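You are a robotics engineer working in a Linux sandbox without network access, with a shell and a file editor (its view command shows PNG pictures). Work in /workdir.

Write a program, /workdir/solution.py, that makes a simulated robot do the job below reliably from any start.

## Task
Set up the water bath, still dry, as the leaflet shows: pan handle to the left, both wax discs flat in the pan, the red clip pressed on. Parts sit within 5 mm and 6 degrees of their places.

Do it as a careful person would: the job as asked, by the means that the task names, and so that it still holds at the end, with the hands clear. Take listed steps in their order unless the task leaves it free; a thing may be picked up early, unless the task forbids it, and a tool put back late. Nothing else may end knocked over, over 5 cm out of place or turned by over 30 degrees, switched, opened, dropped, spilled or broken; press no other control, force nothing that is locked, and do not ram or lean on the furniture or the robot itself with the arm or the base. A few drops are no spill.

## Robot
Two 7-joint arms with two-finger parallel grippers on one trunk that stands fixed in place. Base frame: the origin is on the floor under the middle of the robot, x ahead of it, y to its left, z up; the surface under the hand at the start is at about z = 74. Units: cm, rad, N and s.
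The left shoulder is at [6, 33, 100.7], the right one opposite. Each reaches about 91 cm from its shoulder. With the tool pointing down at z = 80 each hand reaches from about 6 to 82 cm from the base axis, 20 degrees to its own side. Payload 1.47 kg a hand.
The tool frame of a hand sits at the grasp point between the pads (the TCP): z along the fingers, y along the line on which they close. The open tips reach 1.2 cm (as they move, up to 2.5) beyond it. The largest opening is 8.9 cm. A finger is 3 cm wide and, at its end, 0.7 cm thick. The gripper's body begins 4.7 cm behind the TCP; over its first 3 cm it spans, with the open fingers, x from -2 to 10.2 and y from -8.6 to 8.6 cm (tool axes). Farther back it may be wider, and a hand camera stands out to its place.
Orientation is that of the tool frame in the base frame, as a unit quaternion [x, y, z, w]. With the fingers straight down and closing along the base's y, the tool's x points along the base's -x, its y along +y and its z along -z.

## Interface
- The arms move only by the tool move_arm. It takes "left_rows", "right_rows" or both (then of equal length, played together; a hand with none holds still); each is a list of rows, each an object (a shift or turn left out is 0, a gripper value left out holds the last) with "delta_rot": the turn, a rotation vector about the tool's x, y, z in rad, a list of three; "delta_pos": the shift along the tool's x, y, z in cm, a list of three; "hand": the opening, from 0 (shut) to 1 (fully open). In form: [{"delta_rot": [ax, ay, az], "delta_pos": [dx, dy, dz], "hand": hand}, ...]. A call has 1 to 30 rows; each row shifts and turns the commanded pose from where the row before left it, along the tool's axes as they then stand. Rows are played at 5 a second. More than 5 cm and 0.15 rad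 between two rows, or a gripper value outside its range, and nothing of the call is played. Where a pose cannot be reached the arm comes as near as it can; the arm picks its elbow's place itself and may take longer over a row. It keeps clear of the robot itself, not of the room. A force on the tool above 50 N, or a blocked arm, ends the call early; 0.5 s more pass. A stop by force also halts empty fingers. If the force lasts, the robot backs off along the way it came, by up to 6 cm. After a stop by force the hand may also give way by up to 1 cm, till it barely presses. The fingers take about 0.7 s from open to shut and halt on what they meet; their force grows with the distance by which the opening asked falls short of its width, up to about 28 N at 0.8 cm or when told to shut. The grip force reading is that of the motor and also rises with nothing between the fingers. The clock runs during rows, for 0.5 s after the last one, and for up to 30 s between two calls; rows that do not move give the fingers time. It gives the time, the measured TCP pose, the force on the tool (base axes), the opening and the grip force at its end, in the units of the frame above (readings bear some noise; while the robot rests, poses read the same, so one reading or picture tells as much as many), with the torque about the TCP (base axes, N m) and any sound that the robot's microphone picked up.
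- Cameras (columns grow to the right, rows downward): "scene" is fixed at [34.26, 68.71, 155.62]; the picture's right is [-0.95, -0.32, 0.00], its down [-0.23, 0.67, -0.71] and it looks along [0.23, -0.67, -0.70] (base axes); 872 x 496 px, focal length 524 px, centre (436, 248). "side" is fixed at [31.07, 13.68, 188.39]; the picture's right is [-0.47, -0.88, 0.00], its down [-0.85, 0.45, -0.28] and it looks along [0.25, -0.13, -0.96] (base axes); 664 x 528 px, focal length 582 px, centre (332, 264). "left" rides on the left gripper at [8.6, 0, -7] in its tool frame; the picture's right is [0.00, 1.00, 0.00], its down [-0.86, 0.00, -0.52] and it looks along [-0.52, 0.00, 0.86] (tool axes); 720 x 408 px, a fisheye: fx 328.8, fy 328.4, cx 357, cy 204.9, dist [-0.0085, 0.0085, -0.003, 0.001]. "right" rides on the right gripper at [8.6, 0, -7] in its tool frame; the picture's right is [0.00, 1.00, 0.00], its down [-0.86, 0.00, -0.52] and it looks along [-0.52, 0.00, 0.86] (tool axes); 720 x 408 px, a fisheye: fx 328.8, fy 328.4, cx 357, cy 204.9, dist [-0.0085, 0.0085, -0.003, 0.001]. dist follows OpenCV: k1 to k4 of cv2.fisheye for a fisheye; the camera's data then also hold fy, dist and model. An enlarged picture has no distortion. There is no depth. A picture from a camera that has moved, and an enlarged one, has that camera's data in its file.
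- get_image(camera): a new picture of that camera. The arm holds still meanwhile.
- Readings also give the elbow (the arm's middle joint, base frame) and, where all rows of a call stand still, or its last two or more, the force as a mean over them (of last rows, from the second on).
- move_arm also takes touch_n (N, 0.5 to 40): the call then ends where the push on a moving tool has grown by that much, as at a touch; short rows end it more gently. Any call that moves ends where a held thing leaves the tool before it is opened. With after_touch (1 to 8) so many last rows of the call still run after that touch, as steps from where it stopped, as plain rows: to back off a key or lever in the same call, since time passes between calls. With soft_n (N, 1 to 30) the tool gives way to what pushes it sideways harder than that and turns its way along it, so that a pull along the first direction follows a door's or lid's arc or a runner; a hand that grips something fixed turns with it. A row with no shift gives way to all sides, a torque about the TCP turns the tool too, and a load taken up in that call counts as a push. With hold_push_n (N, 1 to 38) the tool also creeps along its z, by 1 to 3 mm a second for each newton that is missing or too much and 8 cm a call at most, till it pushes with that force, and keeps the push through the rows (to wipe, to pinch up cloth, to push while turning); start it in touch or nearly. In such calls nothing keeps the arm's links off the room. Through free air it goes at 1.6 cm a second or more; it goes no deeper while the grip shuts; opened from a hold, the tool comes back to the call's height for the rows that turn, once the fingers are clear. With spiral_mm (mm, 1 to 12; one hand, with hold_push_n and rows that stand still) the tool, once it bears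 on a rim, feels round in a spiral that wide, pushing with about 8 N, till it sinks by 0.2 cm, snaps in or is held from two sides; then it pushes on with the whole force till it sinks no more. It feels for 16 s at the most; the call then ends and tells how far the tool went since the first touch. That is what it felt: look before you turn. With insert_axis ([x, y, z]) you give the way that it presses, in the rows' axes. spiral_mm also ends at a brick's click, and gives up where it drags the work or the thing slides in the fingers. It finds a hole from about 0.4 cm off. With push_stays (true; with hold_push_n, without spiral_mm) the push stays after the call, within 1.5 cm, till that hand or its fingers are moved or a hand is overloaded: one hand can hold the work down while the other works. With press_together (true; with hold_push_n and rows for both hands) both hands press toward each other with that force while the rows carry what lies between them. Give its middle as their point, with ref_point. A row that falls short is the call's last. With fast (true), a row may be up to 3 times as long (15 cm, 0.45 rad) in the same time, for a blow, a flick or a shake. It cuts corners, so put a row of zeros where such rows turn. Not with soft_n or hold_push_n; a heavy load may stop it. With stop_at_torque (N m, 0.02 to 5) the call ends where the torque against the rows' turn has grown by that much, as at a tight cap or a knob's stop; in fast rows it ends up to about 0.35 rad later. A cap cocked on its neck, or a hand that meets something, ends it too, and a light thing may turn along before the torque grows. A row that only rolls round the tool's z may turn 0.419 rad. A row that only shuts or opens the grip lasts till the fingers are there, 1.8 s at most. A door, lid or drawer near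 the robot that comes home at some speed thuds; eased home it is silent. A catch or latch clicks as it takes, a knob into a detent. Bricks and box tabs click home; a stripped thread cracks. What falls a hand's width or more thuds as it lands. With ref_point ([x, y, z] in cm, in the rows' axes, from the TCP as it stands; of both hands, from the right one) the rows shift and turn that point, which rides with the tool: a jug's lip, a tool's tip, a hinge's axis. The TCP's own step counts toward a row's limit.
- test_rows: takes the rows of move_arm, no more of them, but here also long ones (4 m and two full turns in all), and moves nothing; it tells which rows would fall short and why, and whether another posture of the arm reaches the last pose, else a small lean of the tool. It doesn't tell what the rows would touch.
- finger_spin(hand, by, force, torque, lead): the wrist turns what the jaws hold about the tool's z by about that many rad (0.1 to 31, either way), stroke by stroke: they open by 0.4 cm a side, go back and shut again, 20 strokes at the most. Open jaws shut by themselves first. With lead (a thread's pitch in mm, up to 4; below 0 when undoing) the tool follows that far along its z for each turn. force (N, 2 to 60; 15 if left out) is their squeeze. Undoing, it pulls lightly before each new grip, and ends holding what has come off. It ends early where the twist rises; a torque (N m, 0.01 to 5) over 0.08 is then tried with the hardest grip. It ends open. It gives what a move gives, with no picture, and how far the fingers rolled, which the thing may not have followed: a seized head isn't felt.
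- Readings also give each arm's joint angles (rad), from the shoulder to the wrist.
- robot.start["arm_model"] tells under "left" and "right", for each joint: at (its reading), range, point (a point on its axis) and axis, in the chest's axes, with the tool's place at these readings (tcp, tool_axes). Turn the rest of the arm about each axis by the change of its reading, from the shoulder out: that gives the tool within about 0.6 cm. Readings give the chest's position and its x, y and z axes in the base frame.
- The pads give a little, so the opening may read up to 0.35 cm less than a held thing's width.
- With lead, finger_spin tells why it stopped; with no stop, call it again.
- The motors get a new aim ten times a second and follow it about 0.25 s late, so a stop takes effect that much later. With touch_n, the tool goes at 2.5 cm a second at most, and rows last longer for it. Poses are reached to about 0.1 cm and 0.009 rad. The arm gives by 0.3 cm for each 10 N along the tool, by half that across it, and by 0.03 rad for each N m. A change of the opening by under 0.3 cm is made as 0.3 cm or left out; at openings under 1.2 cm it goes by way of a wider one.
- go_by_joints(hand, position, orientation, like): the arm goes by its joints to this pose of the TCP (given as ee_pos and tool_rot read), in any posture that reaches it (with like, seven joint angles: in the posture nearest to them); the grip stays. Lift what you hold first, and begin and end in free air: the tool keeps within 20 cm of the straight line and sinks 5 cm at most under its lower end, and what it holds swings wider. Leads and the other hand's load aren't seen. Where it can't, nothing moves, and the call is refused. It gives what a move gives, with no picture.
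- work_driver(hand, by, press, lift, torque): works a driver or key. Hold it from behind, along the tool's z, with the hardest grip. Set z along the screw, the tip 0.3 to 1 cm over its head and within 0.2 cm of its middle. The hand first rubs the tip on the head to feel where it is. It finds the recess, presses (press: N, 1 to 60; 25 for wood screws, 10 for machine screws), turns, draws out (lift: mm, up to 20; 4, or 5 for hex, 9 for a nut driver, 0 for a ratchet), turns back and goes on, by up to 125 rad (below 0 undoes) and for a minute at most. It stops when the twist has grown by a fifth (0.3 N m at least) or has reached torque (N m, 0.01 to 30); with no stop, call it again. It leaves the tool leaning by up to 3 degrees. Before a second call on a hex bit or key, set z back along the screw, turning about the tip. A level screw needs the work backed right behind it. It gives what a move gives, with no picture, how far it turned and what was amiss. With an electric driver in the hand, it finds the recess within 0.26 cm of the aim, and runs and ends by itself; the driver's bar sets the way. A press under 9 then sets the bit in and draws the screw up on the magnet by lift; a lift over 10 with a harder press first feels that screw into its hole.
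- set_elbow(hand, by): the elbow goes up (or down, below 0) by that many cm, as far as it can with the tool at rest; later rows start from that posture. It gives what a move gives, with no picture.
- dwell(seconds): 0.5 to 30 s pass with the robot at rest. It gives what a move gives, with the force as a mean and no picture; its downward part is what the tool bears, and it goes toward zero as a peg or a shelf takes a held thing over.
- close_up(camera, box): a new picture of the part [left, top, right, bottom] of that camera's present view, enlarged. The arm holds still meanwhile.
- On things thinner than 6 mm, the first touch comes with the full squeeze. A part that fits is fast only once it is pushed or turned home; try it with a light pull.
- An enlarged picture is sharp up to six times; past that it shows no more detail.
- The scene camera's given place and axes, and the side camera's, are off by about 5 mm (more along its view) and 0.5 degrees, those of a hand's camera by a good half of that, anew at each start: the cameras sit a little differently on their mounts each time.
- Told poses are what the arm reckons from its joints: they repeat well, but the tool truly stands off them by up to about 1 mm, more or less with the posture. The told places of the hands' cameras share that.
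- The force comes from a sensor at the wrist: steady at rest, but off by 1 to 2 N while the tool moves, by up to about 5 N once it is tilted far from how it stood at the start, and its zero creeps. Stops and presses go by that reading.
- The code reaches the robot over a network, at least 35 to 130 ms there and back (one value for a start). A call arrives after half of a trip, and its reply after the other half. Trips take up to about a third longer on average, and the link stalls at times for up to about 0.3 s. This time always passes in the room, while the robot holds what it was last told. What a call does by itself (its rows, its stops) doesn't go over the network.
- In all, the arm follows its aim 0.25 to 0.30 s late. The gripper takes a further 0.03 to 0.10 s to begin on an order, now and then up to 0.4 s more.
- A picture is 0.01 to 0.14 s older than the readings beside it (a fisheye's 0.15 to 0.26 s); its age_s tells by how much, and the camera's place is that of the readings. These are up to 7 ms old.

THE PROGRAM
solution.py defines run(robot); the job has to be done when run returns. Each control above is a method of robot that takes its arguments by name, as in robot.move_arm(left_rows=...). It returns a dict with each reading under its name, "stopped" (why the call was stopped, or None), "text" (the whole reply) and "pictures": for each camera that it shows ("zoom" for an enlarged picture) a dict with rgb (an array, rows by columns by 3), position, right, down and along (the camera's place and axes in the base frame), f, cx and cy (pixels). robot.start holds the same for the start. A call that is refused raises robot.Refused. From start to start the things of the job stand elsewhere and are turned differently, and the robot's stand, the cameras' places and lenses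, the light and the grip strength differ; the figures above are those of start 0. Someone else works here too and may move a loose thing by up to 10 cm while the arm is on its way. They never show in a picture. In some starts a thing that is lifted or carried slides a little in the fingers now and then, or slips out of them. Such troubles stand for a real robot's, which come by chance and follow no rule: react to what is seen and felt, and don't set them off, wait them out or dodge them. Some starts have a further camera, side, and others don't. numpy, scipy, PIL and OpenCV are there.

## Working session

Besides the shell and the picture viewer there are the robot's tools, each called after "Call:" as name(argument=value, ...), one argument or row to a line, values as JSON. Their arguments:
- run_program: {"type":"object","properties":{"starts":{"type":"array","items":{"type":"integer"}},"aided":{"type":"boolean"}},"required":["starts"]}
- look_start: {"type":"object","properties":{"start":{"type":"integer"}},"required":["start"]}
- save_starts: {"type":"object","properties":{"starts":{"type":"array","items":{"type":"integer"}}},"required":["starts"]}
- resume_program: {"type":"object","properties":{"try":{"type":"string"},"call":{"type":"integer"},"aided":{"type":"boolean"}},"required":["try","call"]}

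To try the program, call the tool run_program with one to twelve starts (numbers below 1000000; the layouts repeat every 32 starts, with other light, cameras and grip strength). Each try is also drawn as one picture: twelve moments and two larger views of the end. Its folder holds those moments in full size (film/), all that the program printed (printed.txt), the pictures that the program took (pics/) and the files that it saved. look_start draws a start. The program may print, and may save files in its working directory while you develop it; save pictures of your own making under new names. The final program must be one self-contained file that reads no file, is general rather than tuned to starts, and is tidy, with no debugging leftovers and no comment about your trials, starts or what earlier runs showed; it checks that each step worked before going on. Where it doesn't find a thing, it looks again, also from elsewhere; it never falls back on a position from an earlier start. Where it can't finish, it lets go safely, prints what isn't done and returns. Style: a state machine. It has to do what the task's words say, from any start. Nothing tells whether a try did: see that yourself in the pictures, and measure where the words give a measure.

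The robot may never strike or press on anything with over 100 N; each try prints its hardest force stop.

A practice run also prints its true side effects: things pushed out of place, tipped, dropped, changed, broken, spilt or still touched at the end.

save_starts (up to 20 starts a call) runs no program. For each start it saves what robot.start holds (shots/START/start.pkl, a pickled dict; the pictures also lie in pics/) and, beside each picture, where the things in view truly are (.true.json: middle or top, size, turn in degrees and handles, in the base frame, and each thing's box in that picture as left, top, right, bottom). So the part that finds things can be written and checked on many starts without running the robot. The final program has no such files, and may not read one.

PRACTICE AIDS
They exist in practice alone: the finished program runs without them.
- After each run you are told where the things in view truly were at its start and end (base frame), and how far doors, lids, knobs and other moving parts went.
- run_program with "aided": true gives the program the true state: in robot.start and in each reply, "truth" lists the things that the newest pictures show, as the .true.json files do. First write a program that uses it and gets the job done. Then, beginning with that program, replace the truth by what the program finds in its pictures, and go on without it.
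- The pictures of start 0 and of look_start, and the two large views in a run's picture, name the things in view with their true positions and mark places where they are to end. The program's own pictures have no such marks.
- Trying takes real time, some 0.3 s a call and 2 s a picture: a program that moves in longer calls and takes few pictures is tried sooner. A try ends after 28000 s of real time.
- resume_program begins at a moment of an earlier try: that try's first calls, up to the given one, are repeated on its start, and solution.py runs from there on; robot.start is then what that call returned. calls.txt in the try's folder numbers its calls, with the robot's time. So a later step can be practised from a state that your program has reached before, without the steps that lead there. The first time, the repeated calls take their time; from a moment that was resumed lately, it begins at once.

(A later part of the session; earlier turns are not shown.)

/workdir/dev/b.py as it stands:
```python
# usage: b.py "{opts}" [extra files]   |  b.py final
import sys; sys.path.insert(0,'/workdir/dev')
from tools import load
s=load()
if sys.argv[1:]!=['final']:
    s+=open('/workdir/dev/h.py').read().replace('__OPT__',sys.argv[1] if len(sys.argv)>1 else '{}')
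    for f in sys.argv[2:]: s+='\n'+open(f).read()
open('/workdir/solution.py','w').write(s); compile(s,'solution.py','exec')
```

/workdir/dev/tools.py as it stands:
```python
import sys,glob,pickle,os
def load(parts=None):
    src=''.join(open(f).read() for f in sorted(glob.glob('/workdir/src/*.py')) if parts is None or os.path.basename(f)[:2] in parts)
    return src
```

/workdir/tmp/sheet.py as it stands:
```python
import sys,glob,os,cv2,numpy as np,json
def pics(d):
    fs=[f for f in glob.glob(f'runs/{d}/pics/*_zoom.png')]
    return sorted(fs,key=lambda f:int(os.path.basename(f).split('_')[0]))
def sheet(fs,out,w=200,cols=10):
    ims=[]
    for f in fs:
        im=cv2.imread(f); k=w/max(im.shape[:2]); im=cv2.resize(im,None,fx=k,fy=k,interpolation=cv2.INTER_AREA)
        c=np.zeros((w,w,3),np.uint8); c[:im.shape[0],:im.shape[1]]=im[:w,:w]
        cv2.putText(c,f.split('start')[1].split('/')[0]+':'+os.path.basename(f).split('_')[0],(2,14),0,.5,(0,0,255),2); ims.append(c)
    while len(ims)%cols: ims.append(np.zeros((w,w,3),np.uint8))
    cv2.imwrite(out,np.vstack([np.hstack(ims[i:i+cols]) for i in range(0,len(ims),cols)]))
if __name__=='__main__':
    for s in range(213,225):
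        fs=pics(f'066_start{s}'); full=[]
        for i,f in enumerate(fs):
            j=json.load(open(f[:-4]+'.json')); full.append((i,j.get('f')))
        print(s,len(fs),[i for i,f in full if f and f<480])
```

View /workdir/tmp/m1.png

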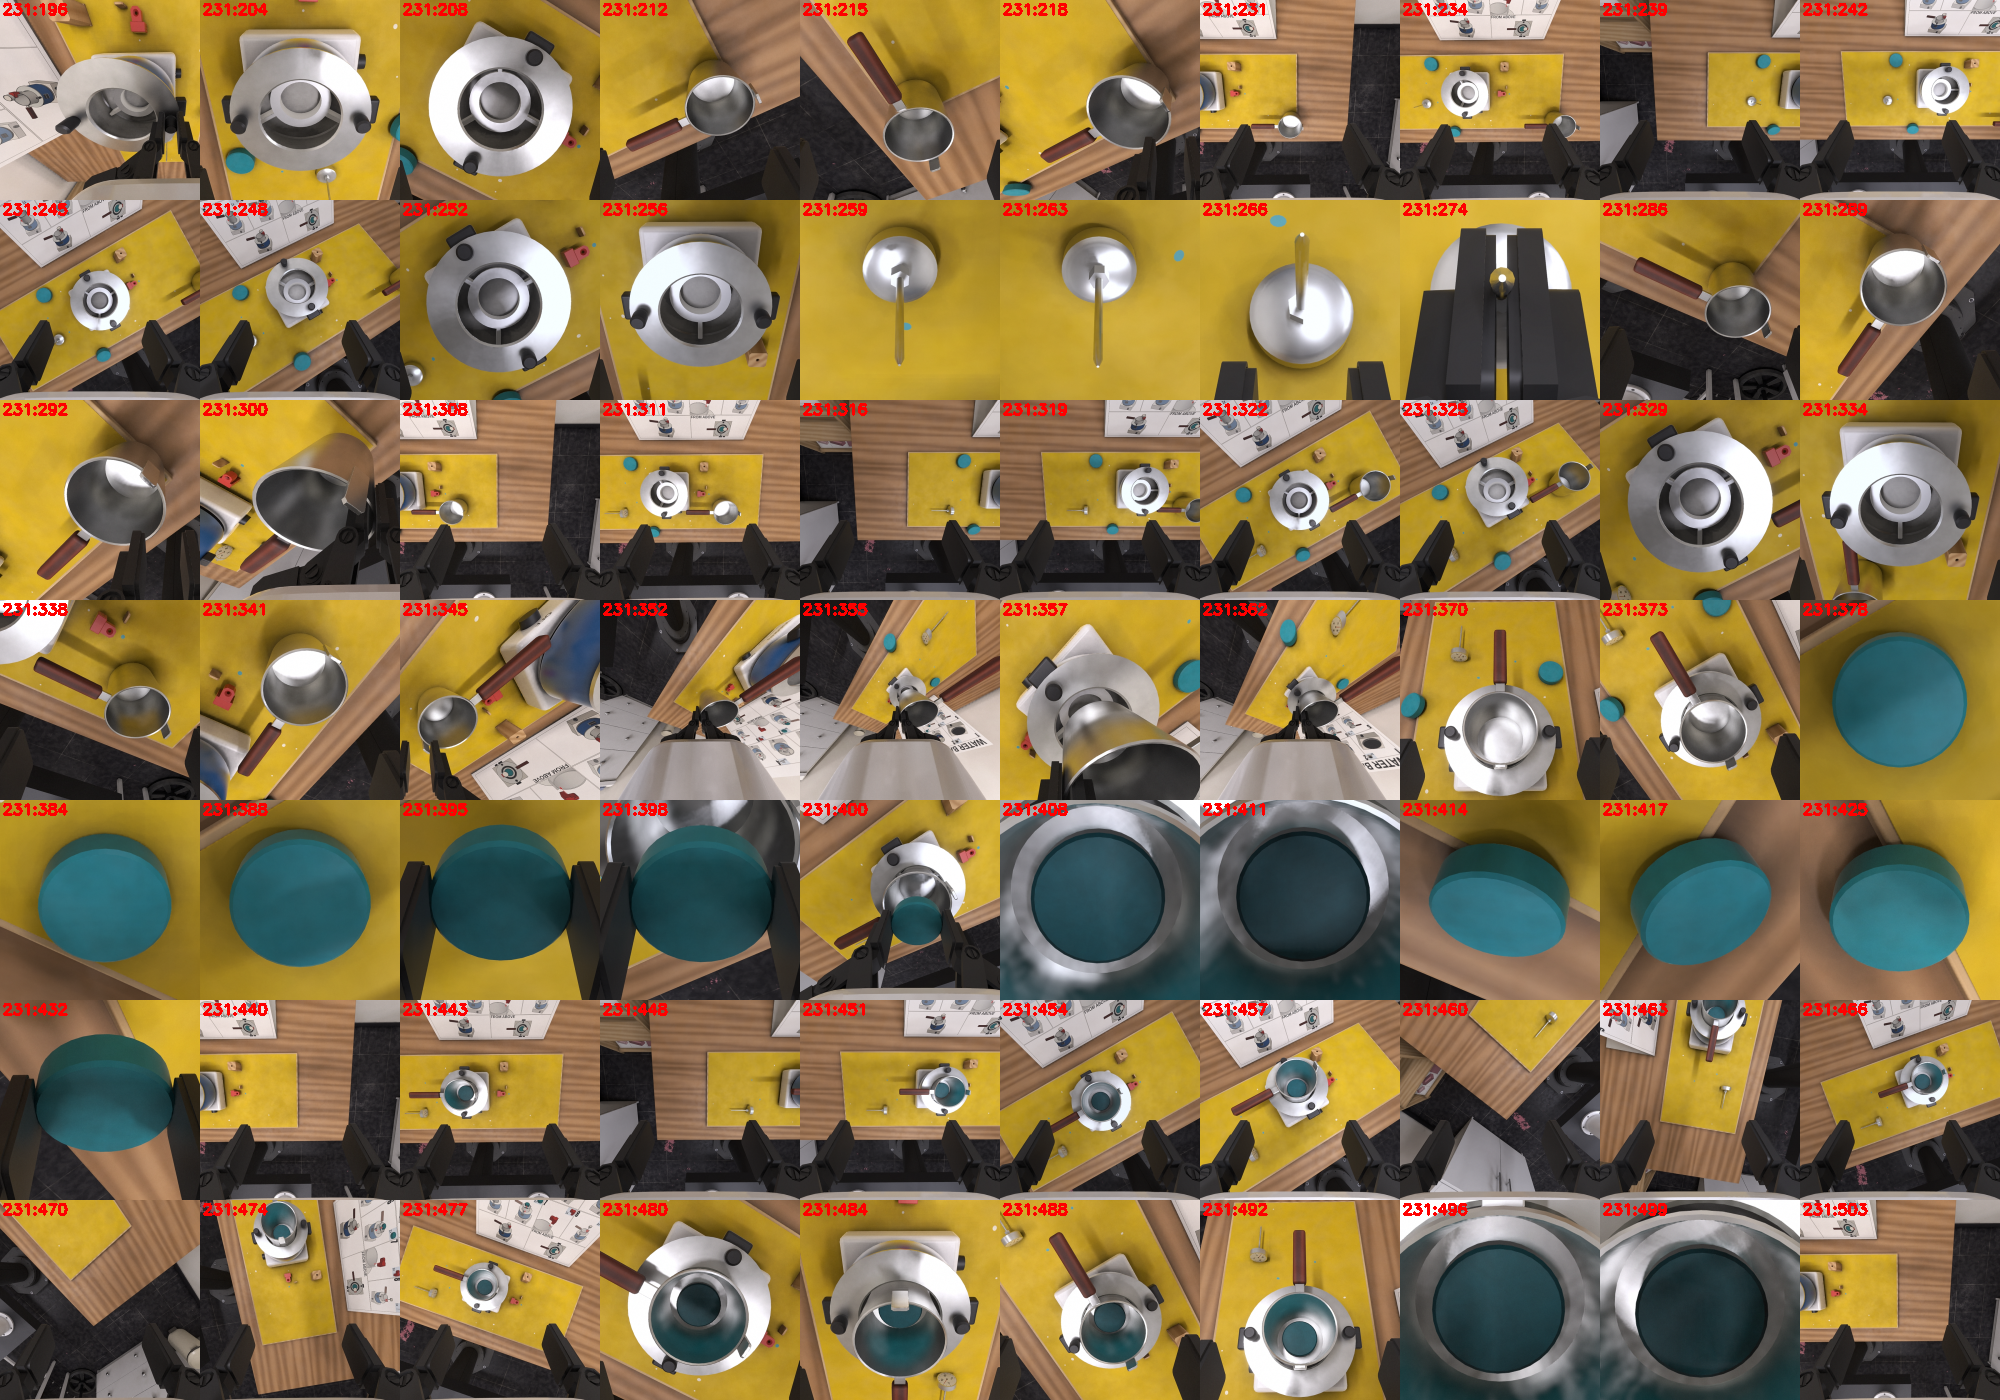

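```bash
cd /workdir && cat src/70_planner.py; sed -n '385,402p' runs/067_start231/calls.txt; for n in 425 432; do cat runs/067_start231/pics/${n}_zoom.json; echo; done
```

```text
# ---------------------------------------------------------------------------------------------
# Planning
# ---------------------------------------------------------------------------------------------

LEAST_ROOM, TRAVEL_ROOM, STANDOFF_ROOM = 0.15, 1.5, 2.0
TRAVEL_HEIGHT, LIFT, RUN_UP = 4.0, 4.5, 0.65
HEADROOM = Shape([Tube(0, 0.2, 1, 16)])


@dataclass
class Hold:
    """A hand on a part that lies at `place`.  Opened to `gap`, the hand comes and goes along
    the shift `standoff`."""
    arm: Arm
    grasp: Grasp
    place: np.ndarray
    gap: float
    standoff: np.ndarray
    cost: float

    @property
    def tool(self):
        return self.place @ self.grasp.tool


def reach_costs(arm, tools, rise):
    """The strain of taking each tool pose and of rising from it; infinite out of reach."""
    costs = np.full(len(tools), np.inf)
    slant = angle_between(tools[:, :3, 2], -EZ)
    index = np.flatnonzero(slant < 80 * DEG)
    if len(index):
        low, low_reached = arm.chain.solve(tools[index])
        high, high_reached = arm.chain.solve(tools[index] + pose(rise * EZ) - np.eye(4), low)
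        strain = np.maximum(arm.chain.strain(low), arm.chain.strain(high)) + 0.8 * slant[index] ** 3
        costs[index] = np.where(low_reached & high_reached, strain, np.inf)
    return costs


class Site:
    """The ways for an arm to hold a part at one of some poses, of which lower ones are better.
    With a `hover`, the part is put there from that high above; with none, it is taken away."""

    def __init__(self, arm, shape, grasps, places, things, ground, hover=None):
        self.arm, self.shape, self.grasps, self.places = arm, shape, grasps, np.array(places)
        self.things, self.ground, self.hover = things, ground, hover
        self.openings = (0.7, 1.6) if hover else (1.6, 0.8)
        self._costs, self._holds = {}, {}

    def bar(self, indices):
        self._costs.update((index, np.array([np.inf])) for index in indices)

    def least_costs(self, indices):
        """Lower bounds for the costs of some grasps."""
        fresh = [index for index in indices if index not in self._costs]
        if fresh:
            tools = self.places @ np.array([self.grasps[index].tool for index in fresh])[:, None]
            costs = reach_costs(self.arm, tools.reshape(-1, 4, 4), self.hover or LIFT)
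            heights = self.places[:, 2, 3] - self.places[:, 2, 3].min()
            self._costs.update(zip(fresh, costs.reshape(len(fresh), -1) + heights))
        return np.array([self._costs[index].min() for index in indices])

    def hold(self, index):
        """The best hold with one of the grasps, or None."""
        if index not in self._holds:
            self.least_costs([index])
            best, costs = None, self._costs[index]
            for k in np.argsort(costs):
                if costs[k] >= (best.cost - 0.3 if best else np.inf):
                    break
                hold = self._try(self.grasps[index], self.places[k], costs[k])
                if hold and (best is None or hold.cost < best.cost):
                    best = hold
            self._holds[index], self._costs[index] = best, np.array([best.cost if best else np.inf])
        return self._holds[index]

    def _try(self, grasp, place, cost):
        """The hold with the opening and the way out that leave most room, or None."""
        tool, shut = place @ grasp.tool, hand_shape(grasp.width)
        if clearance(shut, tool, self.ground, 1) < 0.1 or any(
                clearance(shut, shifted(tool, up * EZ), self.things, 1) < LEAST_ROOM
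                for up in np.arange(0, self.hover or 1, 1.5)):
            return None
        sunk = 0.0 if self.hover else clearance(self.shape, place, self.things, 0)
        ways = [-tool[:3, 2], unit(EZ - tool[2, 1] * tool[:3, 1])]
        if sunk < -0.3 and tilt(place) < 15 * DEG:
            ways = [place[:3, 2]]
        elif angle_between(*ways) < 5 * DEG:
            ways.pop()
        best = None
        for extra, way in itertools.product(self.openings, ways):
            gap = min(grasp.width + extra, FULL_GAP)
            room, length = self._way_out(hand_shape(gap), tool, way, place, sunk)
            total = cost + 3 * max(0.4 * self.openings[0] - room, 0) + 0.2 * (extra > self.openings[0])
            if room >= LEAST_ROOM and (best is None or total < best.cost) \
                    and self.arm.chain.solve([shifted(tool, length * way)])[1][0]:
                best = Hold(self.arm, grasp, place, gap, length * way, total)
            if best and room >= 0.4 * extra:
                break
        return best

    def _way_out(self, hand, tool, way, place, sunk):
        """The least room of the open hand along a way, and how far it must go to be clear.  A part
        that is taken along may be as much `sunk` into its stand as it is at first."""
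        things, least = self.things + [(self.shape, place)], np.inf
        for length in (0, 1, 2, 3, 4.5, 6, 7.5, 9, 10.5, 12, 14, 16, 18):
            room = clearance(hand, shifted(tool, length * way), things, STANDOFF_ROOM)
            least, clear = min(least, room), room >= STANDOFF_ROOM
            if length and not self.hover and least >= LEAST_ROOM:
                carried = clearance(self.shape, shifted(place, length * way), self.things, TRAVEL_ROOM)
                if carried < sunk - 0.2:
                    break
                clear = clear and carried >= TRAVEL_ROOM and length * way[2] > TRAVEL_HEIGHT + 0.2
            if clear or least < LEAST_ROOM:
                return least, length
        return 0.0, 0.0


def best_move(sources, targets, limit=np.inf):
    """The cheapest pair of holds, with one arm and one grasp, from some sites to others."""
    options = []
    for source, target in zip(sources, targets):
        indices = np.arange(len(source.grasps))
        bounds = source.least_costs(indices) + [grasp.cost for grasp in source.grasps]
        indices = indices[np.isfinite(bounds)]
        options += [(bound, index, source, target)
                    for index, bound in zip(indices, bounds[indices] + target.least_costs(indices))]
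    best = None
    for bound, index, source, target in sorted(options, key=lambda option: option[0]):
        if bound >= limit:
            break
        pick = source.hold(index)
        put = pick and target.hold(index)
        if put and pick.grasp.cost + pick.cost + put.cost < limit:
            best = Move(pick, put)
            limit = best.cost - 0.2
    return best


@dataclass
class Move:
    """The holds with which a part is taken up and put down."""
    pick: Hold
    put: Hold

    @property
    def cost(self):
        return self.pick.grasp.cost + self.pick.cost + self.put.cost


class Planner:
    """Chooses how a part gets to its seat: at once, or by way of a free spot on the board."""

    def __init__(self, scene, arms, part, grasps=None):
        self.scene, self.arms, self.part, self.grasps = scene, arms, part, grasps or part.grasps
        self.now, self.then = scene.things(part), scene.things_at_turn(part)
        self.sources = self.sites([part.pose], self.now)
        self.seats = self.seat_sites(part.alike(scene.seat(part)))

    def seat_sites(self, seats):
        """For each arm, the ways to put the part in one of some seats."""
        sites = self.sites([shifted(T, fall * EZ) for T in seats for fall in self.part.falls],
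                           self.then, self.part.hover)
        for site in sites:
            site.bar([index for index, grasp in enumerate(self.grasps) if not grasp.seats])
        return sites

    def sites(self, places, things, hover=None):
        return [Site(arm, self.part.shape, self.grasps, places, things, self.scene.ground(), hover)
                for arm in self.arms]

    def direct(self, limit=np.inf):
        """The move to the seat, once it is the part's turn."""
        return best_move(self.sites([self.part.pose], self.then), self.seats, limit)

    def hold_in_place(self):
        """A hold on the part that leaves it where it is, or None."""
        sites = self.sites([self.part.pose], self.now, 1.0)
        move = best_move(sites, sites)
        return move and move.pick

    def free_spots(self, stance):
        """Groups of poses on the board in which the part would have nothing close beside it, within
        it or over it; best first."""
        shape, warmer = self.part.shape, self.scene.warmer.pose
        lying = pose(-stance @ shape.centre * [1, 1, 0] - (shape.outline @ stance[2]).min() * EZ, stance)
        column = Shape([prism(apply(lying, shape.outline)[:, :2], 0, 10, "none")])
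        skins = np.vstack([apply(inverse(warmer) @ T, other.skin) for other, T in self.now + self.then])
        spots = []
        for x, y in itertools.product(range(-32, 33, 4), range(-13, 12, 4)):
            frames = [T for T in (pose((x, y, 0), turn(yaw * EZ)) for yaw in yaws(8))
                      if np.all(BOARD.solids[0].distance(apply(T, column.outline) * [1, 1, 0] - EZ) < 0)]
            rooms = [column.gap_to(apply(inverse(T), skins), 7) for T in frames]
            places = [warmer @ T @ lying for T, room in zip(frames, rooms) if room > 1.5]
            if places:
                way = separation(places[0], self.part.pose)[0]
                spots.append((0.05 * way + 0.06 * abs(x) - np.sum(rooms) / 8, places))
        return [places for _, places in sorted(spots, key=lambda spot: spot[0])]

    def by_spot(self, limit, stance=None, targets=None):
        """A move to a spot from which the seat, or other targets, can be reached, for less than
        `limit` in all."""
        stance = self.part.looks.stances[0] if stance is None else stance
        best = None
        for tried, places in enumerate(self.free_spots(stance)[:20]):
            for place in places:
                first = best_move(self.sources, self.sites(self.part.alike(place), self.now, LIFT), limit)
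                second = first and best_move(self.sites([place], self.then), targets or self.seats, limit - first.cost)
                if second:
                    best, limit = first, first.cost + second.cost
            if best and tried >= 1:
                break
        return best

    def detour(self):
        """A move to a spot from which the part can go on, with the part as nearly righted as can be."""
        stances = [self.part.looks.stances[0]]
        if angle_between(self.part.pose[2, :3], stances[0][2]) > 20 * DEG:
            stances += [*self.part.halfway, self.part.pose[:3, :3]]
        better = []
        for stance in stances:
            move = self.by_spot(np.inf, stance, better and self.sites(better, self.now, LIFT))
            if move:
                return move
            better += [T for places in self.free_spots(stance)[:4] for T in places]
        return None

    def slides(self, way):
        """The shifts along a level way over which the part can slide without meeting a thing or falling."""
        part, under = self.part, self.now + self.scene.ground()
        least = min(clearance(part.shape, shifted(part.pose, 0.5 * EZ), self.now, 1), 0.3) - 0.1

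        def free(shift):
            below = [part.foot + shift - 0.5 * EZ]
            return (clearance(part.shape, shifted(part.pose, shift + 0.5 * EZ), self.now, 1) >= least
                    and any(shape.gap_to(apply(inverse(T), below), 1) <= 0.3 for shape, T in under))

        return list(itertools.takewhile(free, np.outer(np.arange(0.7, 13, 0.7), way)))

    def tips_behind(self, way):
        """Grasps that put the shut fingertips a run-up behind the part, for a push along `way`."""
        part, tips = self.part, []
        for point, tip in itertools.product((part.foot, part.top - 1.2 * EZ), LOOSE_TOUCHES):
            behind = part.shape.radius + 5
            while behind > 0:
                room = clearance(hand_shape(0), shifted(tip.tool, point - behind * way), [(part.shape, part.pose)], 3)
                if room < 0:
                    tool = shifted(tip.tool, point - (behind + RUN_UP) * way)
                    tips.append(Grasp(inverse(part.pose) @ tool, 0, tip.cost + point[2] - part.foot[2]))
                    break
                behind -= room + 0.05
        return tips

    def tips_on_top(self, _way):
        """Grasps that put the shut fingertips just over the part."""
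        part = self.part
        return [Grasp(inverse(part.pose) @ shifted(tip.tool, part.top), 0, tip.cost) for tip in LOOSE_TOUCHES]

    def shove(self, tips):
        """A push that gives the part more room, or None."""
        part = self.part

        def worth(shift):
            return clearance(HEADROOM, pose(part.top + shift), self.now, 9) - 0.15 * np.linalg.norm(shift)

        bests = [max(shifts, key=worth) for shifts in map(self.slides, ring_points(12)) if shifts]
        for shift in sorted(bests, key=worth, reverse=True):
            if worth(shift) < worth(np.zeros(3)) + 0.2:
                break
            if move := self.push(tips, shift, self.now):
                return move
        return None

    def push(self, tips, shift, things):
        """The fingertips at the part, before and after they slide it by a shift among some things; or None."""
        planner, place = Planner(self.scene, self.arms, self.part, tips(unit(shift))), self.part.pose
        move = best_move(planner.sites([place], self.now, 1.0), planner.sites([shifted(place, shift)], things, 1.0))
        if move and all(clearance(hand_shape(0), shifted(move.pick.tool, share * shift), things, 1) > LEAST_ROOM
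                        for share in np.linspace(0, 1, 8)):
            return move
        return None


class NoWay(Trouble):
    """A hand cannot be taken to where it is wanted."""


def route(arm, target, bodies, scene, things):
    """Tool poses that lead to a target.  The straight way is raised and drawn towards the shoulder,
    as far as reach and the things in the way ask; if that won't do, the tool is also leant.
    `bodies` are the (shape, pose) pairs that ride with the tool."""
    first, last = arm.chain.solve([arm.aim, target])[0]
    first[6] = arm.joints[6] + wrap(first[6] - arm.joints[6])
    count = int(max(separation(arm.aim, target)[0] / 3, np.abs(last - first).max() / 0.13)) + 2
    line = arm.chain.forward(np.linspace(first, last, count))[0]
    line[:, :3, 3] = np.linspace(arm.aim[:3, 3], target[:3, 3], count)
    line[0], line[-1] = arm.aim, target
    inward = unit((arm.chain.points[0] - line[count // 2, :3, 3]) * [1, 1, 0])
    grid = np.tile(line[:, None, None], (1, 16, 5, 1, 1))
    grid[..., :3, 3] += 1.5 * np.arange(16)[:, None, None] * EZ + 2.5 * np.arange(5)[:, None] * inward
    seeds = np.tile(np.linspace(first, last, count)[:, None, None], (1, 16, 5, 1))
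    reached = np.zeros(grid.shape[:3], bool)
    reached[[0, -1], 0, 0] = True
    for _ in range(6):
        reached[~reached] = arm.chain.solve(grid[~reached], seeds[~reached])[1]
        path = shortest_path(grid, reached, bodies, things, scene.board_level + TRAVEL_HEIGHT)
        if path or reached.all():
            break
        grid[~reached, :3, :3] = turn(5 * DEG * np.cross(EZ, inward)) @ grid[~reached, :3, :3]
    if not path:
        raise NoWay(f"the {arm.side} hand finds no free way")
    return path


def shortest_path(grid, reached, bodies, things, floor):
    """The poses from the first to the last of a grid's lowest line, or None.  Where there is
    little room, or under the `floor`, the path only goes straight up or down."""
    start, goal = (0, 0, 0), (len(grid) - 1, 0, 0)

    @lru_cache(maxsize=None)
    def room(node):
        return min(clearance(shape, grid[node] @ T, things, TRAVEL_ROOM) for shape, T in bodies)

    def roomy(node):
        lowest = min(apply(grid[node] @ T, shape.outline)[:, 2].min() for shape, T in bodies)
        return lowest > floor and room(node) >= TRAVEL_ROOM

    def length(a, b):
        return np.linalg.norm(np.subtract(a, b) * [3, 1.5, 3.5])

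    queue, done = [(0.0, 0.0, [start])], set()
    while queue:
        _, cost, path = heapq.heappop(queue)
        node = path[-1]
        sideways = len(path) > 1 and node[::2] != path[-2][::2]
        if node in done or (sideways and not roomy(node)) \
                or room(node) < min(LEAST_ROOM, room(start) - 0.1, room(goal) - 0.1):
            continue
        if node == goal:
            return [grid[step] for step in path[1:]]
        done.add(node)
        steps = itertools.product((0, 1), (-1, 0, 1), (-1, 0, 1)) if roomy(node) else ((0, -1, 0), (0, 1, 0))
        for step in steps:
            ahead = tuple(int(k) for k in np.add(node, step))
            if min(ahead) >= 0 and np.all(np.less(ahead, reached.shape)) and reached[ahead] and ahead not in done:
                further = cost + length(node, ahead)
                heapq.heappush(queue, (further + 1.2 * length(ahead, goal), further, path + [ahead]))
    return None


def vantages(arm, shape, T, things, ground, attitudes, room):
    """Two tool poses, with some `room` about the hand, from which its camera sees much of a
    thing from different sides; or none.  `attitudes` are the outward yaws and the leans to try."""
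    centre, tools, costs = apply(T, shape.centre), [], []
    for further, yaw, lean in itertools.product((0, 6, 14), *attitudes):
        R = tool_down(yaw * arm.outward * DEG, lean * DEG)
        eye = centre - (15 + 1.3 * shape.radius + further) * R @ CAMERA_MOUNT[:3, 2]
        tools.append(camera_over(eye, R))
        costs.append(0.06 * further)
    tools = np.array(tools)
    costs += reach_costs(arm, tools, 1.5)
    eyes, joints = (tools @ CAMERA_MOUNT)[:, :3, 3], arm.chain.solve(tools)[0]
    for k in np.flatnonzero(np.isfinite(costs)):
        if clearance(hand_shape(FULL_GAP), tools[k], things + ground + [(shape, T)], room) < room:
            costs[k] = np.inf
        else:
            edges = apply(T, shape.edges[facing_edges(shape, apply(inverse(T), eyes[k])), :3])
            costs[k] += 5 * np.mean(~in_sight(edges, eyes[k], things + [(fingers_shape(FULL_GAP), tools[k])]))
    apart = angle_between(eyes[:, None] - centre, eyes[None] - centre)
    pairs = ((costs + 0.15 * np.linalg.norm(joints - arm.joints, axis=1))[:, None] + costs[None]
             + 0.15 * np.linalg.norm(joints[:, None] - joints[None], axis=2)
             + 6 * np.maximum(40 * DEG - apart, 0))
    return [tools[k] for k in np.unravel_index(pairs.argmin(), pairs.shape) if np.isfinite(pairs.min())]
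385 749.3 s move_arm
386 750.4 s dwell
387 750.5 s close_up
388 756.4 s move_arm
389 757.3 s move_arm
390 758.8 s move_arm
391 759.7 s move_arm
392 760.9 s move_arm
393 765.2 s move_arm
394 766.3 s dwell
395 766.6 s close_up
396 769.4 s move_arm
397 770.5 s dwell
398 770.6 s close_up
399 773.9 s move_arm
400 775.4 s move_arm
401 776.5 s dwell
402 776.6 s close_up
{"position": [43.29, 16.26, 89.89], "right": [0.8273, -0.3888, 0.4054], "down": [-0.5493, -0.711, 0.439], "along": [0.1176, -0.5859, -0.8018], "f": 1606.7, "cx": 391.5, "cy": 396.1, "age_s": 0.201}
{"position": [42.88, 16.14, 89.93], "right": [0.8352, -0.3797, 0.3978], "down": [-0.5381, -0.7135, 0.4487], "along": [0.1135, -0.5888, -0.8003], "f": 1160.2, "cx": 370.5, "cy": 108.5, "age_s": 0.223}
```

```bash
cd /workdir && cat src/60_parts.py
```

```text
# ---------------------------------------------------------------------------------------------
# The parts, their grasps and their places
# ---------------------------------------------------------------------------------------------

@dataclass(eq=False)
class Grasp:
    """The TCP's pose in a part's frame, the width between the pads, how poor a hold it is, and
    whether it serves to seat the part or only to move it about."""
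    tool: np.ndarray
    width: float
    cost: float = 0.0
    seats: bool = True


def pinches(point, across, down, width, bite, leans, spins=(0,), cost=0.0, slide=1.0, seats=True):
    """Grasps that close along `across` on a point, with the pads' lowest corner `bite` past it.
    They lean about the closing line, slide towards that corner, and spin about the part's z."""
    grasps = []
    for spin, lean, y in itertools.product(spins, leans, (across, -across)):
        z = turn(lean * DEG * across) @ down
        x = np.cross(y, z)
        dip = x @ down
        aside = np.clip(3 * dip, -slide, slide)
        depth = (bite - (PAD_CORNER - abs(aside)) * abs(dip)) / (z @ down)
        tool = pose(point - aside * x + (depth - finger_reach(width)) * z, np.column_stack([x, y, z]))
        grasps.append(Grasp(pose(R=turn(spin * EZ)) @ tool, width, cost + abs(lean) / 50, seats))
    return grasps


def touches(point, leans):
    """Poses of the shut fingertips, with their face or their lowest corner just over a point."""
    grasps = []
    for yaw, lean in itertools.product(yaws(12), leans):
        R = tool_down(yaw, lean * DEG)
        tip = (-np.sign(lean) * (PAD_CORNER - 0.1), 0, finger_reach(0))
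        grasps.append(Grasp(pose(point + 0.5 * EZ - R @ tip, R), 0, abs(lean) / 10))
    return grasps


def either_way(*angles):
    """Zero, and each angle with either sign."""
    return [0] + [sign * angle for angle in angles for sign in both(1)]


def either_side(point, across, down, width, bite, leans, cost=1.0, slide=0.0):
    """Grasps that only move a thing about, and their mirror images in y where those differ."""
    return [grasp for mirror in ((1, 1, 1), (1, -1, 1))[:1 + bool(down[1])]
            for grasp in pinches(np.multiply(point, mirror), across, unit(down) * mirror, width, bite, leans,
                                 cost=cost, slide=slide, seats=False)]


POT_GRASPS = pinches((6.94, 0, 4.8), EX, -EZ, 0.44, 1.5, either_way(15, 30), yaws(24), slide=0)
TRIVET_GRASPS = (pinches((0.6, 0, 1.0), EY, -EZ, 7.58, 0.75, either_way(8, 16, 30), yaws(3), slide=0)
                 + pinches((2.92, 0, 1.0), EX, -EZ, 1.73, 0.75, either_way(10), cost=0.5, slide=0,
                           spins=[(gap + off) * DEG for gap in (60, 180, 300) for off in either_way(10, 20)])
                 + pinches((5.6, 0, 1.0), EY, -EZ, 0.54, 0.75, either_way(15, 30, 45), yaws(3), 1.5, slide=0))
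COLLAR_GRASPS = (pinches((0, 6.4, 2.72), EY, -EZ, 1.56, 1.4, either_way(8, 16), yaws(2), slide=0)
                 + pinches((5.85, 0, 0.9), EX, -EZ, 3.49, 0.65, either_way(8, 16), yaws(24), 3.0, slide=0))
PAN_GRASPS = (pinches((4.13, 0, 7.2), unit(EX - 0.078 * EZ), unit(-EZ - 0.078 * EX), 0.6, 1.4,
                      either_way(15, 30, 45), yaws(24)[2:-1], slide=0)
              + pinches((-7.8, 0, 7.8), EY, -EZ, 1.74, 1.3, either_way(15, 30, 45), cost=1.5, slide=0)
              + either_side((-7.8, 0, 7.82), EZ, EY, 1.37, 1.2, either_way(15, 30))
              + either_side((TAB_X, 1.0, 10.1), EX, (0, 1, -0.45), 0.3, 0, either_way(10)))
DISC_GRASPS = (pinches((0, 0, 1.1), EX, -EZ, 5.18, 0.7, either_way(4, 8), yaws(8, np.pi), slide=0)
               + pinches((0, 0, 1.1), EX, -EZ, 5.18, 0.8, either_way(16, 30, 45)[1:], yaws(8, np.pi), seats=False)
               + pinches((0, 0, 0.8), EZ, -EX, 1.6, 0.5, [0], yaws(12), 1.0, seats=False))
CLIP_GRASPS = (pinches((SLOT_X, 0, 1.5), EY, -EZ, 2.36, 0.9, either_way(10, 20, 30, 45, 60))
               + pinches((0, 0, 1.6), EX, -EZ, 3.28, 0.9, either_way(10, 20, 30, 45, 60), cost=1.5)
               + pinches((SLOT_X, 0, 1.5), EY, -EZ, 2.36, 0.2, either_way(30), cost=2.0, slide=0, seats=False)
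               + [grasp for point, across, down, width in (
                   ((0.45, 0, 1.2), EY, (1, 0, -1), 2.36), ((0.45, 0, 1.0), EY, (1, 0, 1), 2.36),
                   ((0, 0, 1.2), EX, (0, 1, -1), 3.28))
                  for grasp in either_side(point, across, down, width, 0, [0])]
               + [grasp for point, across, down, width in (
                   ((0, 0, 1.6), EX, EY, 3.28), ((SLOT_X, 0, 1.1), EZ, EY, 2.2),
                   ((0, 0, 1.2), EX, EZ, 3.28), ((SLOT_X, 0, 1.1), EY, EZ, 2.36),
                   ((0.6, 0, 1.1), EY, EX, 2.36), ((0.6, 0, 1.1), EZ, EX, 2.2))
                  for grasp in either_side(point, across, down, width, 0.65, either_way(15, 30, 45, 60), slide=0.7)
                  + either_side(point, across, down, width, -0.1, [0], 2.0)]
               + [grasp for point, across, down, width in (
                   ((-1.45, 0, 1.6), EY, -EZ, 1.6), ((-1.45, 0, 1.6), EY, EZ, 1.6), ((-0.9, 0, 1.6), EY, EX, 1.6),
                   ((-1.45, 0, 1.6), EZ, EY, 1.2), ((-0.9, 0, 1.6), EZ, EX, 1.2),
                   ((SLOT_X, 0, 0.6), EX, EZ, 1.38), ((SLOT_X, 0, -0.7), EX, EY, 1.38))
                  for grasp in either_side(point, across, down, width, 0.1, [0], 2.5)])
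DIAL_GRASPS = pinches((0, 0, 0.6), EY, -EX, 3.78, 1.3, (0, -15, -25, -35, -45, -55), yaws(24), slide=0.6)
THERMOMETER_GRASPS = ([grasp for grasp in DIAL_GRASPS if grasp.tool[2, 0] < 1e-6]
                      + [grasp for z, bite, cost in ((-3.0, 1.1, 1.5), (-3.0, 0.6, 2.0), (-5.5, 0.6, 2.5))
                         for grasp in pinches((0, 0, z), EY, -EX, 0.34, bite, either_way(20, 45),
                                              yaws(24), cost, 0, seats=False)]
                      + pinches((0, 0, 0.5), EZ, -EX, 1.4, -0.65, [0], yaws(24), 3.0, seats=False))
CLIP_TOUCHES = touches((SLOT_X, 0, CLIP_TOP), either_way(12, 24))
DISC_TOUCHES = touches((0, 0, 1.6), either_way(12, 24))
LOOSE_TOUCHES = touches(np.zeros(3), either_way(15, 30, 45, 60))

ANY_SPIN = yaws(24)
ASKEW = 3.0, 1.5, 20 * DEG
CLOSE_BLUR = (0.4, 0.25, 0.15, 0.08, 0.05, 0.03)


@dataclass(eq=False)
class Part:
    """A thing of the job.  Its seat lies at `offset` from its `base`, and `spins` are the turns
    about its axis that leave it as it is.  A part that `follows` is fitted to its base.

    On its way down it is clear of the rest `hover` above its seat, has `play` to the sides, which
    the camera may misjudge by `doubt`, and can no longer miss from `guided` above its seat.  It is
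    let go at one of the heights `falls`, and is in its seat within a `leeway` of distance, height
    and tilt.  If it has tumbled, it may be righted by way of `halfway`.
    At first it may be on one of its `stands`; `misses` are poses at which it was sought in vain."""
    name: str
    looks: Looks
    grasps: list = ()
    spins: tuple = (0.0,)
    base: "Part" = None
    offset: tuple = (0, 0, 0)
    follows: bool = False
    hover: float = 0.0
    play: tuple = (0.15, 0.15)
    doubt: tuple = (0.15, 0.15)
    guided: float = 1.0
    falls: tuple = (0.0,)
    leeway: tuple = (1.8, 0.6, 4 * DEG)
    halfway: tuple = ()
    stands: list = ()
    misses: list = field(default_factory=list)
    pose: np.ndarray = None
    placed: bool = False
    searches: int = 0
    picks: int = 0
    adjustments: int = 0

    @property
    def shape(self):
        return self.looks.shape

    def outline(self, scale):
        """Its corners in the base frame, spread about its middle by a factor."""
        return apply(self.pose, self.shape.centre + scale * (self.shape.outline - self.shape.centre))

    @property
    def top(self):
        """The point over its middle that is as high as the part."""
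        return np.append(apply(self.pose, self.shape.centre)[:2], self.outline(1)[:, 2].max())

    @property
    def foot(self):
        return self.top - np.ptp(self.outline(1)[:, 2]) * EZ

    def alike(self, T):
        """The poses that cannot be told from T."""
        return [T @ pose(R=turn(spin * EZ)) for spin in self.spins]

    def nearest_alike(self, T, other):
        return min(self.alike(T), key=lambda same: separation(same, other)[1])

    def errors(self, place):
        """By what level distance and by what angle the part misses a place."""
        points = [np.zeros(3)] + [self.shape.centre] * (len(self.spins) == 1)
        distance = np.linalg.norm((apply(self.pose, points) - apply(place, points))[:, :2], axis=1).max()
        if self.spins is ANY_SPIN:
            return distance, angle_between(self.pose[:3, 2], place[:3, 2])
        return distance, separation(self.pose, self.nearest_alike(place, self.pose))[1]

    def rests_on(self, other):
        """Whether it is in its place and borne by the other part, if only by way of more parts."""
        return self.placed and self.base is not None and (self.base is other or self.base.rests_on(other))

    def fit(self, starts, views, others, hold=None):
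        """The best fit to some views, searching narrowly and widely from each of some poses.
        The first is the likeliest, and a spin that does not show stays as it is there."""
        def worth(fit):
            distance, angle = separation(fit.pose, starts[0])
            return fit.score * fit.count ** 0.25 * (1 - 0.03 * distance - 0.3 * angle)

        fits = [fit_shape(self.shape, start, views, others, CLOSE_BLUR[widest:], hold)
                for start in starts for widest in (3, 2, 0)]
        if self.spins is ANY_SPIN:
            R = starts[0][:3, :3]
            for fit in fits:
                fit.pose = pose(fit.pose[:3, 3], turn_onto(R[:, 2], fit.pose[:3, 2]) @ R)
        return max(fits, key=worth)

    def settled(self, fit, views, others):
        """A fit, set level if the views bear that out as well."""
        if tilt(fit.pose) < 12 * DEG:
            level = self.fit([levelled(fit.pose, self.shape.centre)], views, others, LEVEL)
            if level.score > fit.score - 0.04 or self.base is None:
                return level
        return fit


class Scene:
    """What is known to stand where.  The parts are in the leaflet's order."""

    def __init__(self):
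        self.warmer = Part("warmer", WARMER_LOOKS, placed=True)
        self.pot = Part("pot", POT_LOOKS, POT_GRASPS, yaws(2), self.warmer, (0, 0, PLATE_TOP), hover=2.0)
        self.trivet = Part("trivet", TRIVET_LOOKS, TRIVET_GRASPS, yaws(3), self.pot, (0, 0, 0.47),
                           hover=7.3, falls=(0, 0.3, 0.6, 1.2))
        self.collar = Part("collar", COLLAR_LOOKS, COLLAR_GRASPS, yaws(2), self.pot, (0, 0, 5.33),
                           hover=2.5, guided=0.55)
        self.pan = Part("pan", PAN_LOOKS, PAN_GRASPS, (0,), self.collar, (0, 0, -3.3), hover=6.2,
                        play=(0.25, 0.25), doubt=(0.25, 0.25))
        self.discs = [Part(f"{name} wax disc", DISC_LOOKS, DISC_GRASPS, ANY_SPIN, self.pan, (0, 0, z),
                           hover=3.0, falls=np.array([7.7, 8.2]) - z, leeway=(1.8, 0.8, 20 * DEG))
                      for name, z in (("lower", 0.35), ("upper", 1.95))]
        self.clip = Part("clip", CLIP_LOOKS, CLIP_GRASPS, (0,), self.pan, (TAB_X - SLOT_X, 0, 8.65),
                         follows=True, hover=3.2, play=(0.025, 0.15), doubt=(0.1, 0.15), guided=1.1,
                         leeway=(0.5, 0.6, 9 * DEG), halfway=CLIP_ON_END, stands=ON_PEG)
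        self.thermometer = Part("thermometer", THERMOMETER_LOOKS, THERMOMETER_GRASPS, ANY_SPIN, self.clip,
                                (EYE_X, 0, CLIP_TOP + 1.0), follows=True, hover=8.0, play=(0.12, 0.12),
                                doubt=(0.12, 0.12), guided=4.0, leeway=(0.9, 0.6, 9 * DEG), stands=IN_BLOCK)
        self.parts = [self.pot, self.trivet, self.collar, self.pan, *self.discs, self.clip, self.thermometer]
        self.covers = {self.pot: self.collar, self.trivet: self.collar, self.discs[0]: self.discs[1],
                       self.clip: self.thermometer}
        self.leaflet = None

    @property
    def board_level(self):
        return 0.0 if self.warmer.pose is None else self.warmer.pose[2, 3]

    @property
    def table_level(self):
        return self.board_level - BOARD_THICKNESS

    def ground(self):
        return [(shape, self.warmer.pose) for shape in (BOARD, TABLE) if self.warmer.pose is not None]

    def fixtures(self):
        if self.warmer.pose is None:
            return []
        return [(shape, self.warmer.pose) for shape in (BLOCK, PEG)] + [self.leaflet] * bool(self.leaflet)

    def things(self, without=None):
        """All that stands on the ground, as (shape, pose) pairs."""
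        return self.fixtures() + [(part.shape, part.pose) for part in [self.warmer] + self.parts
                                  if part is not without and part.pose is not None]

    def let_fall(self, part):
        """Take a part that has left the fingers to lie on whatever was under it."""
        under = self.things(part) + self.ground()
        while part.pose[2, 3] > self.table_level and clearance(part.shape, part.pose, under, 1) > 0.5:
            part.pose = shifted(part.pose, -0.5 * EZ)

    def follow_collar(self):
        """The collar's skirt sits in the pot, so the bath has gone wherever the collar has."""
        slack = (self.collar.pose - self.pot.pose)[:3, 3] - self.collar.offset
        if abs(slack[2]) < 0.6 and tilt(self.collar.pose) < 2 * DEG:
            shift = unit(slack * [1, 1, 0]) * max(np.linalg.norm(slack[:2]) - COLLAR_PLAY, 0)
            for part in self.parts:
                if part.placed and part is not self.collar:
                    part.pose = shifted(part.pose, shift)

    def neighbours(self, part):
        """The loose parts that lie close to one."""
        return [other for other in self.parts if not (other is part or other.placed or other.pose is None)
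                and clearance(part.shape, part.pose, [(other.shape, other.pose)], 2.5) < 2.5]

    def before(self, part):
        return self.parts[:self.parts.index(part)]

    def after(self, part):
        return self.parts[self.parts.index(part) + 1:]

    def things_at_turn(self, part):
        """What will stand around when all parts before this one are in their places.  A pan that
        is yet to come is given room for its handle."""
        pan_to_come = self.pan in self.before(part) and not self.pan.placed
        return (self.fixtures() + [(HANDLE_ROOM, self.seat(self.pan))] * pan_to_come
                + [(p.shape, p.pose if p.placed else self.seat(p)) for p in [self.warmer] + self.before(part)]
                + [(p.shape, p.pose) for p in self.after(part) if p.pose is not None])

    def in_turn(self, part):
        return all(earlier.placed for earlier in self.before(part))

    def in_sight(self):
        """The parts of the bath that no other covers."""
        return [part for part in self.parts if part.placed and not (part in self.covers and self.covers[part].placed)]

    def seat(self, part, share=0.5):
        """Where a part belongs.  Unless it follows its base, it is lined up a `share` of the way
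        from that to the warmer."""
        base = part.base.pose if part.base.placed else self.seat(part.base)
        if not part.follows:
            axis = shifted(self.warmer.pose, (base[2, 3] - self.board_level) * EZ)
            base = blend(levelled(part.base.nearest_alike(base, axis), np.zeros(3)), axis, share)
        return base @ pose(part.offset)

    def way_to_seat(self, part, share=0.5):
        """The level shift that would bring a part to its seat."""
        return (self.seat(part, share) - part.pose)[:3, 3] * [1, 1, 0]

    def seated(self, part):
        """Whether a part lies in its seat, if perhaps a little shifted or turned.  One that carries
        others may also be askew, as it has to be put right where it is."""
        seat = self.seat(part)
        distance, angle = part.errors(seat)
        carries = not part.follows and any(other.rests_on(part) for other in self.parts)
        most_distance, most_height, most_tilt = ASKEW if carries else part.leeway
        return (distance < most_distance and angle < 25 * DEG
                and abs(part.pose[2, 3] - seat[2, 3]) < most_height and tilt(part.pose) < most_tilt)

    def within(self, part, most_distance, most_angle):
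        """Whether a part is well lined up with both its base and the warmer."""
        return np.all(np.less([part.errors(self.seat(part, share)) for share in (0, 1)], (most_distance, most_angle)))
```

```bash
cd /workdir && grep -c close_up runs/067_start231/calls.txt; python3 - <<'E'
import sys; sys.path.insert(0,'tmp')
from sheet import *
fs=pics('067_start231'); c=[l.split() for l in open('runs/067_start231/calls.txt')]
cu=[x for x in c if x[-1]=='close_up']
for f,x in zip(fs,cu):
    if os.path.basename(f)[:3] in('218','231','300','308','432','440'): print(os.path.basename(f),x)
E
sed -n '432,442p' runs/067_start231/calls.txt
echo; grep -l "left the tool" runs/*/printed.txt | wc -l; for f in runs/*/printed.txt; do n=$(grep -c "left the tool" $f); [ $n -gt 0 ] && s=${f#*start} && s=${s%/*} && echo "$(dirname $f | cut -d/ -f2) L$((s%32)) $(grep 'left the tool' $f | sed -E 's/: the (left|right) arm stopped in row ([0-9]+).*/@\2/' | tr '\n' ' ')"; done | sort -k2,2V
```

```text
217
218_zoom.png ['187', '351.9', 's', 'close_up']
231_zoom.png ['199', '371.1', 's', 'close_up']
300_zoom.png ['262', '514.5', 's', 'close_up']
308_zoom.png ['270', '526.3', 's', 'close_up']
432_zoom.png ['387', '750.5', 's', 'close_up']
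440_zoom.png ['395', '766.6', 's', 'close_up']
432 835.6 s dwell
433 835.7 s close_up
434 842.5 s move_arm
435 843.5 s move_arm
436 844.6 s dwell
437 844.7 s close_up
438 852.1 s move_arm
439 854.8 s move_arm
440 855.9 s dwell
441 856.0 s close_up
442 858.9 s move_arm

31
030_start0 L0 carry: the left arm stopped: stopped in row 5 (left hand): the held thing left the tool; the commanded pose is now the measured one 
066_start224 L0 pick@6 
042_start65 L1 set_down@8 pick@6 carry@18 
057_start161 L1 set_down@10 
042_start66 L2 pick@7 pick@7 
057_start162 L2 pick@6 
059_start194 L2 pick@6 
036_start4 L4 set_down: the left arm stopped: stopped in row 5 (left hand): the held thing left the tool; the commanded pose is now the measured one set_down: the left arm stopped: stopped in row 7 (left hand): the held thing left the tool; the commanded pose is now the measured one 
042_start70 L6 pick@10 
045_start103 L7 pick@6 
067_start231 L7 pick@8 carry@8 carry@24 
056_start136 L8 carry@7 
058_start168 L8 pick@6 
039_start9 L9 pick@6 carry@6 
040_start9 L9 pick@7 
058_start170 L10 pick@6 
059_start202 L10 pick@6 
067_start234 L10 set_down@4 carry@9 
039_start11 L11 pick@6 
040_start44 L12 pick@9 
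046_start110 L14 set_down@5 
040_start16 L16 pick@6 
058_start177 L17 set_down@12 
059_start209 L17 carry@5 
039_start18 L18 pick@6 pick@6 carry@4 set_down@3 
039_start19 L19 carry@7 pick@8 
065_start53 L21 pick@12 
065_start57 L25 pick@6 carry@7 
066_start217 L25 carry@3 
065_start58 L26 carry@4 
060_start31 L31 carry@7 
```

```bash
cd /workdir && cat > solution.py <<'E'
import cv2
def run(robot):
    s=robot.start
    print({k:s[k] for k in s if k.startswith('right') or k in('clock','stopped','heard')})
    for c in('scene','right'):
        r=robot.get_image(camera=c); cv2.imwrite(c+'_x.png',r['pictures'][c]['rgb'][:,:,::-1]); print(r.get('heard'),r.get('truth') and [(t.get('name'),t.get('middle')) for t in r['truth'] if 'disc' in str(t.get('name'))])
E
grep -n "TABLE\b\|BOARD =" src/20_shapes.py
```

```text
15:BOARD = Shape([box(both(38), (-17, 15), (-BOARD_THICKNESS, 0))], 1.0)
16:TABLE = Shape([box(both(90), (-21, 60), (-9, -BOARD_THICKNESS), "none")])
```

Call:
resume_program(
  try="067_start231",
  call=388,
  aided=true,
)

```text
start 231: the program ran to its end; ended at 757 s after 2 calls; force stops 0; side effects: wax disc0 on the floor; picture: runs/068_start231/film.png
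truly, at the start (base frame, cm): enamel pot middle [72.2, 32.0, 78.3], turned -43.0 degrees; trivet middle [48.2, 29.5, 76.1], turned -40.0 degrees; steam collar middle [68.4, -35.4, 76.7], turned -10.0 degrees; melting pan middle [50.4, -32.2, 80.4], turned -92.0 degrees; wax disc middle [45.1, 6.5, 75.8], turned 38.0 degrees; wax disc middle [63.0, 12.5, 76.1], turned -90.0 degrees; dial thermometer middle [54.5, 13.3, 77.2], turned -84.0 degrees; thermometer clip middle [62.0, -14.5, 76.4], turned 88.0 degrees; wax warmer middle [62.4, -2.0, 78.2], turned -90.0 degrees; yellow work board middle [62.0, -2.0, 76.9], turned -90.0 degrees
truly, at the end (base frame, cm): enamel pot middle [63.0, -2.2, 84.1], turned -90.0 degrees; trivet middle [64.2, -1.4, 82.3], turned 30.0 degrees; steam collar middle [63.0, -2.2, 87.8], turned -90.0 degrees; melting pan middle [63.1, 2.8, 88.2], turned -90.0 degrees; wax disc middle [41.4, 23.7, 76.7], turned -61.0 degrees; wax disc middle [63.0, -2.1, 84.3], turned -31.0 degrees; dial thermometer middle [54.1, 21.7, 77.2], turned 180.0 degrees; thermometer clip middle [62.0, -14.5, 76.4], turned 88.0 degrees; wax warmer middle [62.4, -2.0, 78.2], turned -90.0 degrees; yellow work board middle [62.0, -2.0, 76.9], turned -90.0 degrees; water bath leaflet middle [93.3, -10.7, 87.3], turned -90.0 degrees
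{'stopped': 'stopped in row 24 (right hand): the held thing left the tool; the commanded pose is now the measured one', 'clock': 756.4, 'right_ee_pos': [57.78, 0.09, 96.6], 'right_tool_rot': [0.864, -0.501, 0.04, -0.014], 'right_contact_force': [0.0, 0.0, -0.5], 'right_wrist_torque': [-0.02, -0.01, 0.0], 'right_finger_gap': 4.16, 'right_grip_force': 0.0, 'right_joint angles': [0.572, 0.45, 0.021, 1.459, -0.073, 1.173, 1.667], 'right_elbow': [20.59, -23.39, 124.82], "right joints allow a turn about the tool's z of": [1.571, -5.061], 'heard': 'thud'}
None [('wax disc', None), ('wax disc', None)]
None [('wax disc', None), ('wax disc', None)]
```

```bash
cd /workdir && python3 dev/b.py final && cmp solution.py tmp/final_066.py && python3 - <<'E'
import sys; sys.path.insert(0,'tmp')
from sheet import *
a=pics('067_start231'); b=pics('067_start234')
full=[i for i,f in enumerate(b) if json.load(open(f[:-4]+'.json'))['f']<480]; print(full,len(b))
sheet(a[8:28]+b[8:48],'tmp/m1.png')
E
```

```text
[0, 2, 3, 4, 6, 7, 14, 15, 16, 17, 18, 19, 22, 23, 24, 25, 26, 27, 28, 31, 32, 33, 34, 35, 41, 42, 43, 44, 45, 46, 51, 52, 53, 54, 55, 60, 61, 62, 63, 64, 65, 66, 67, 74, 75, 76, 78, 86, 88, 96] 141
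```

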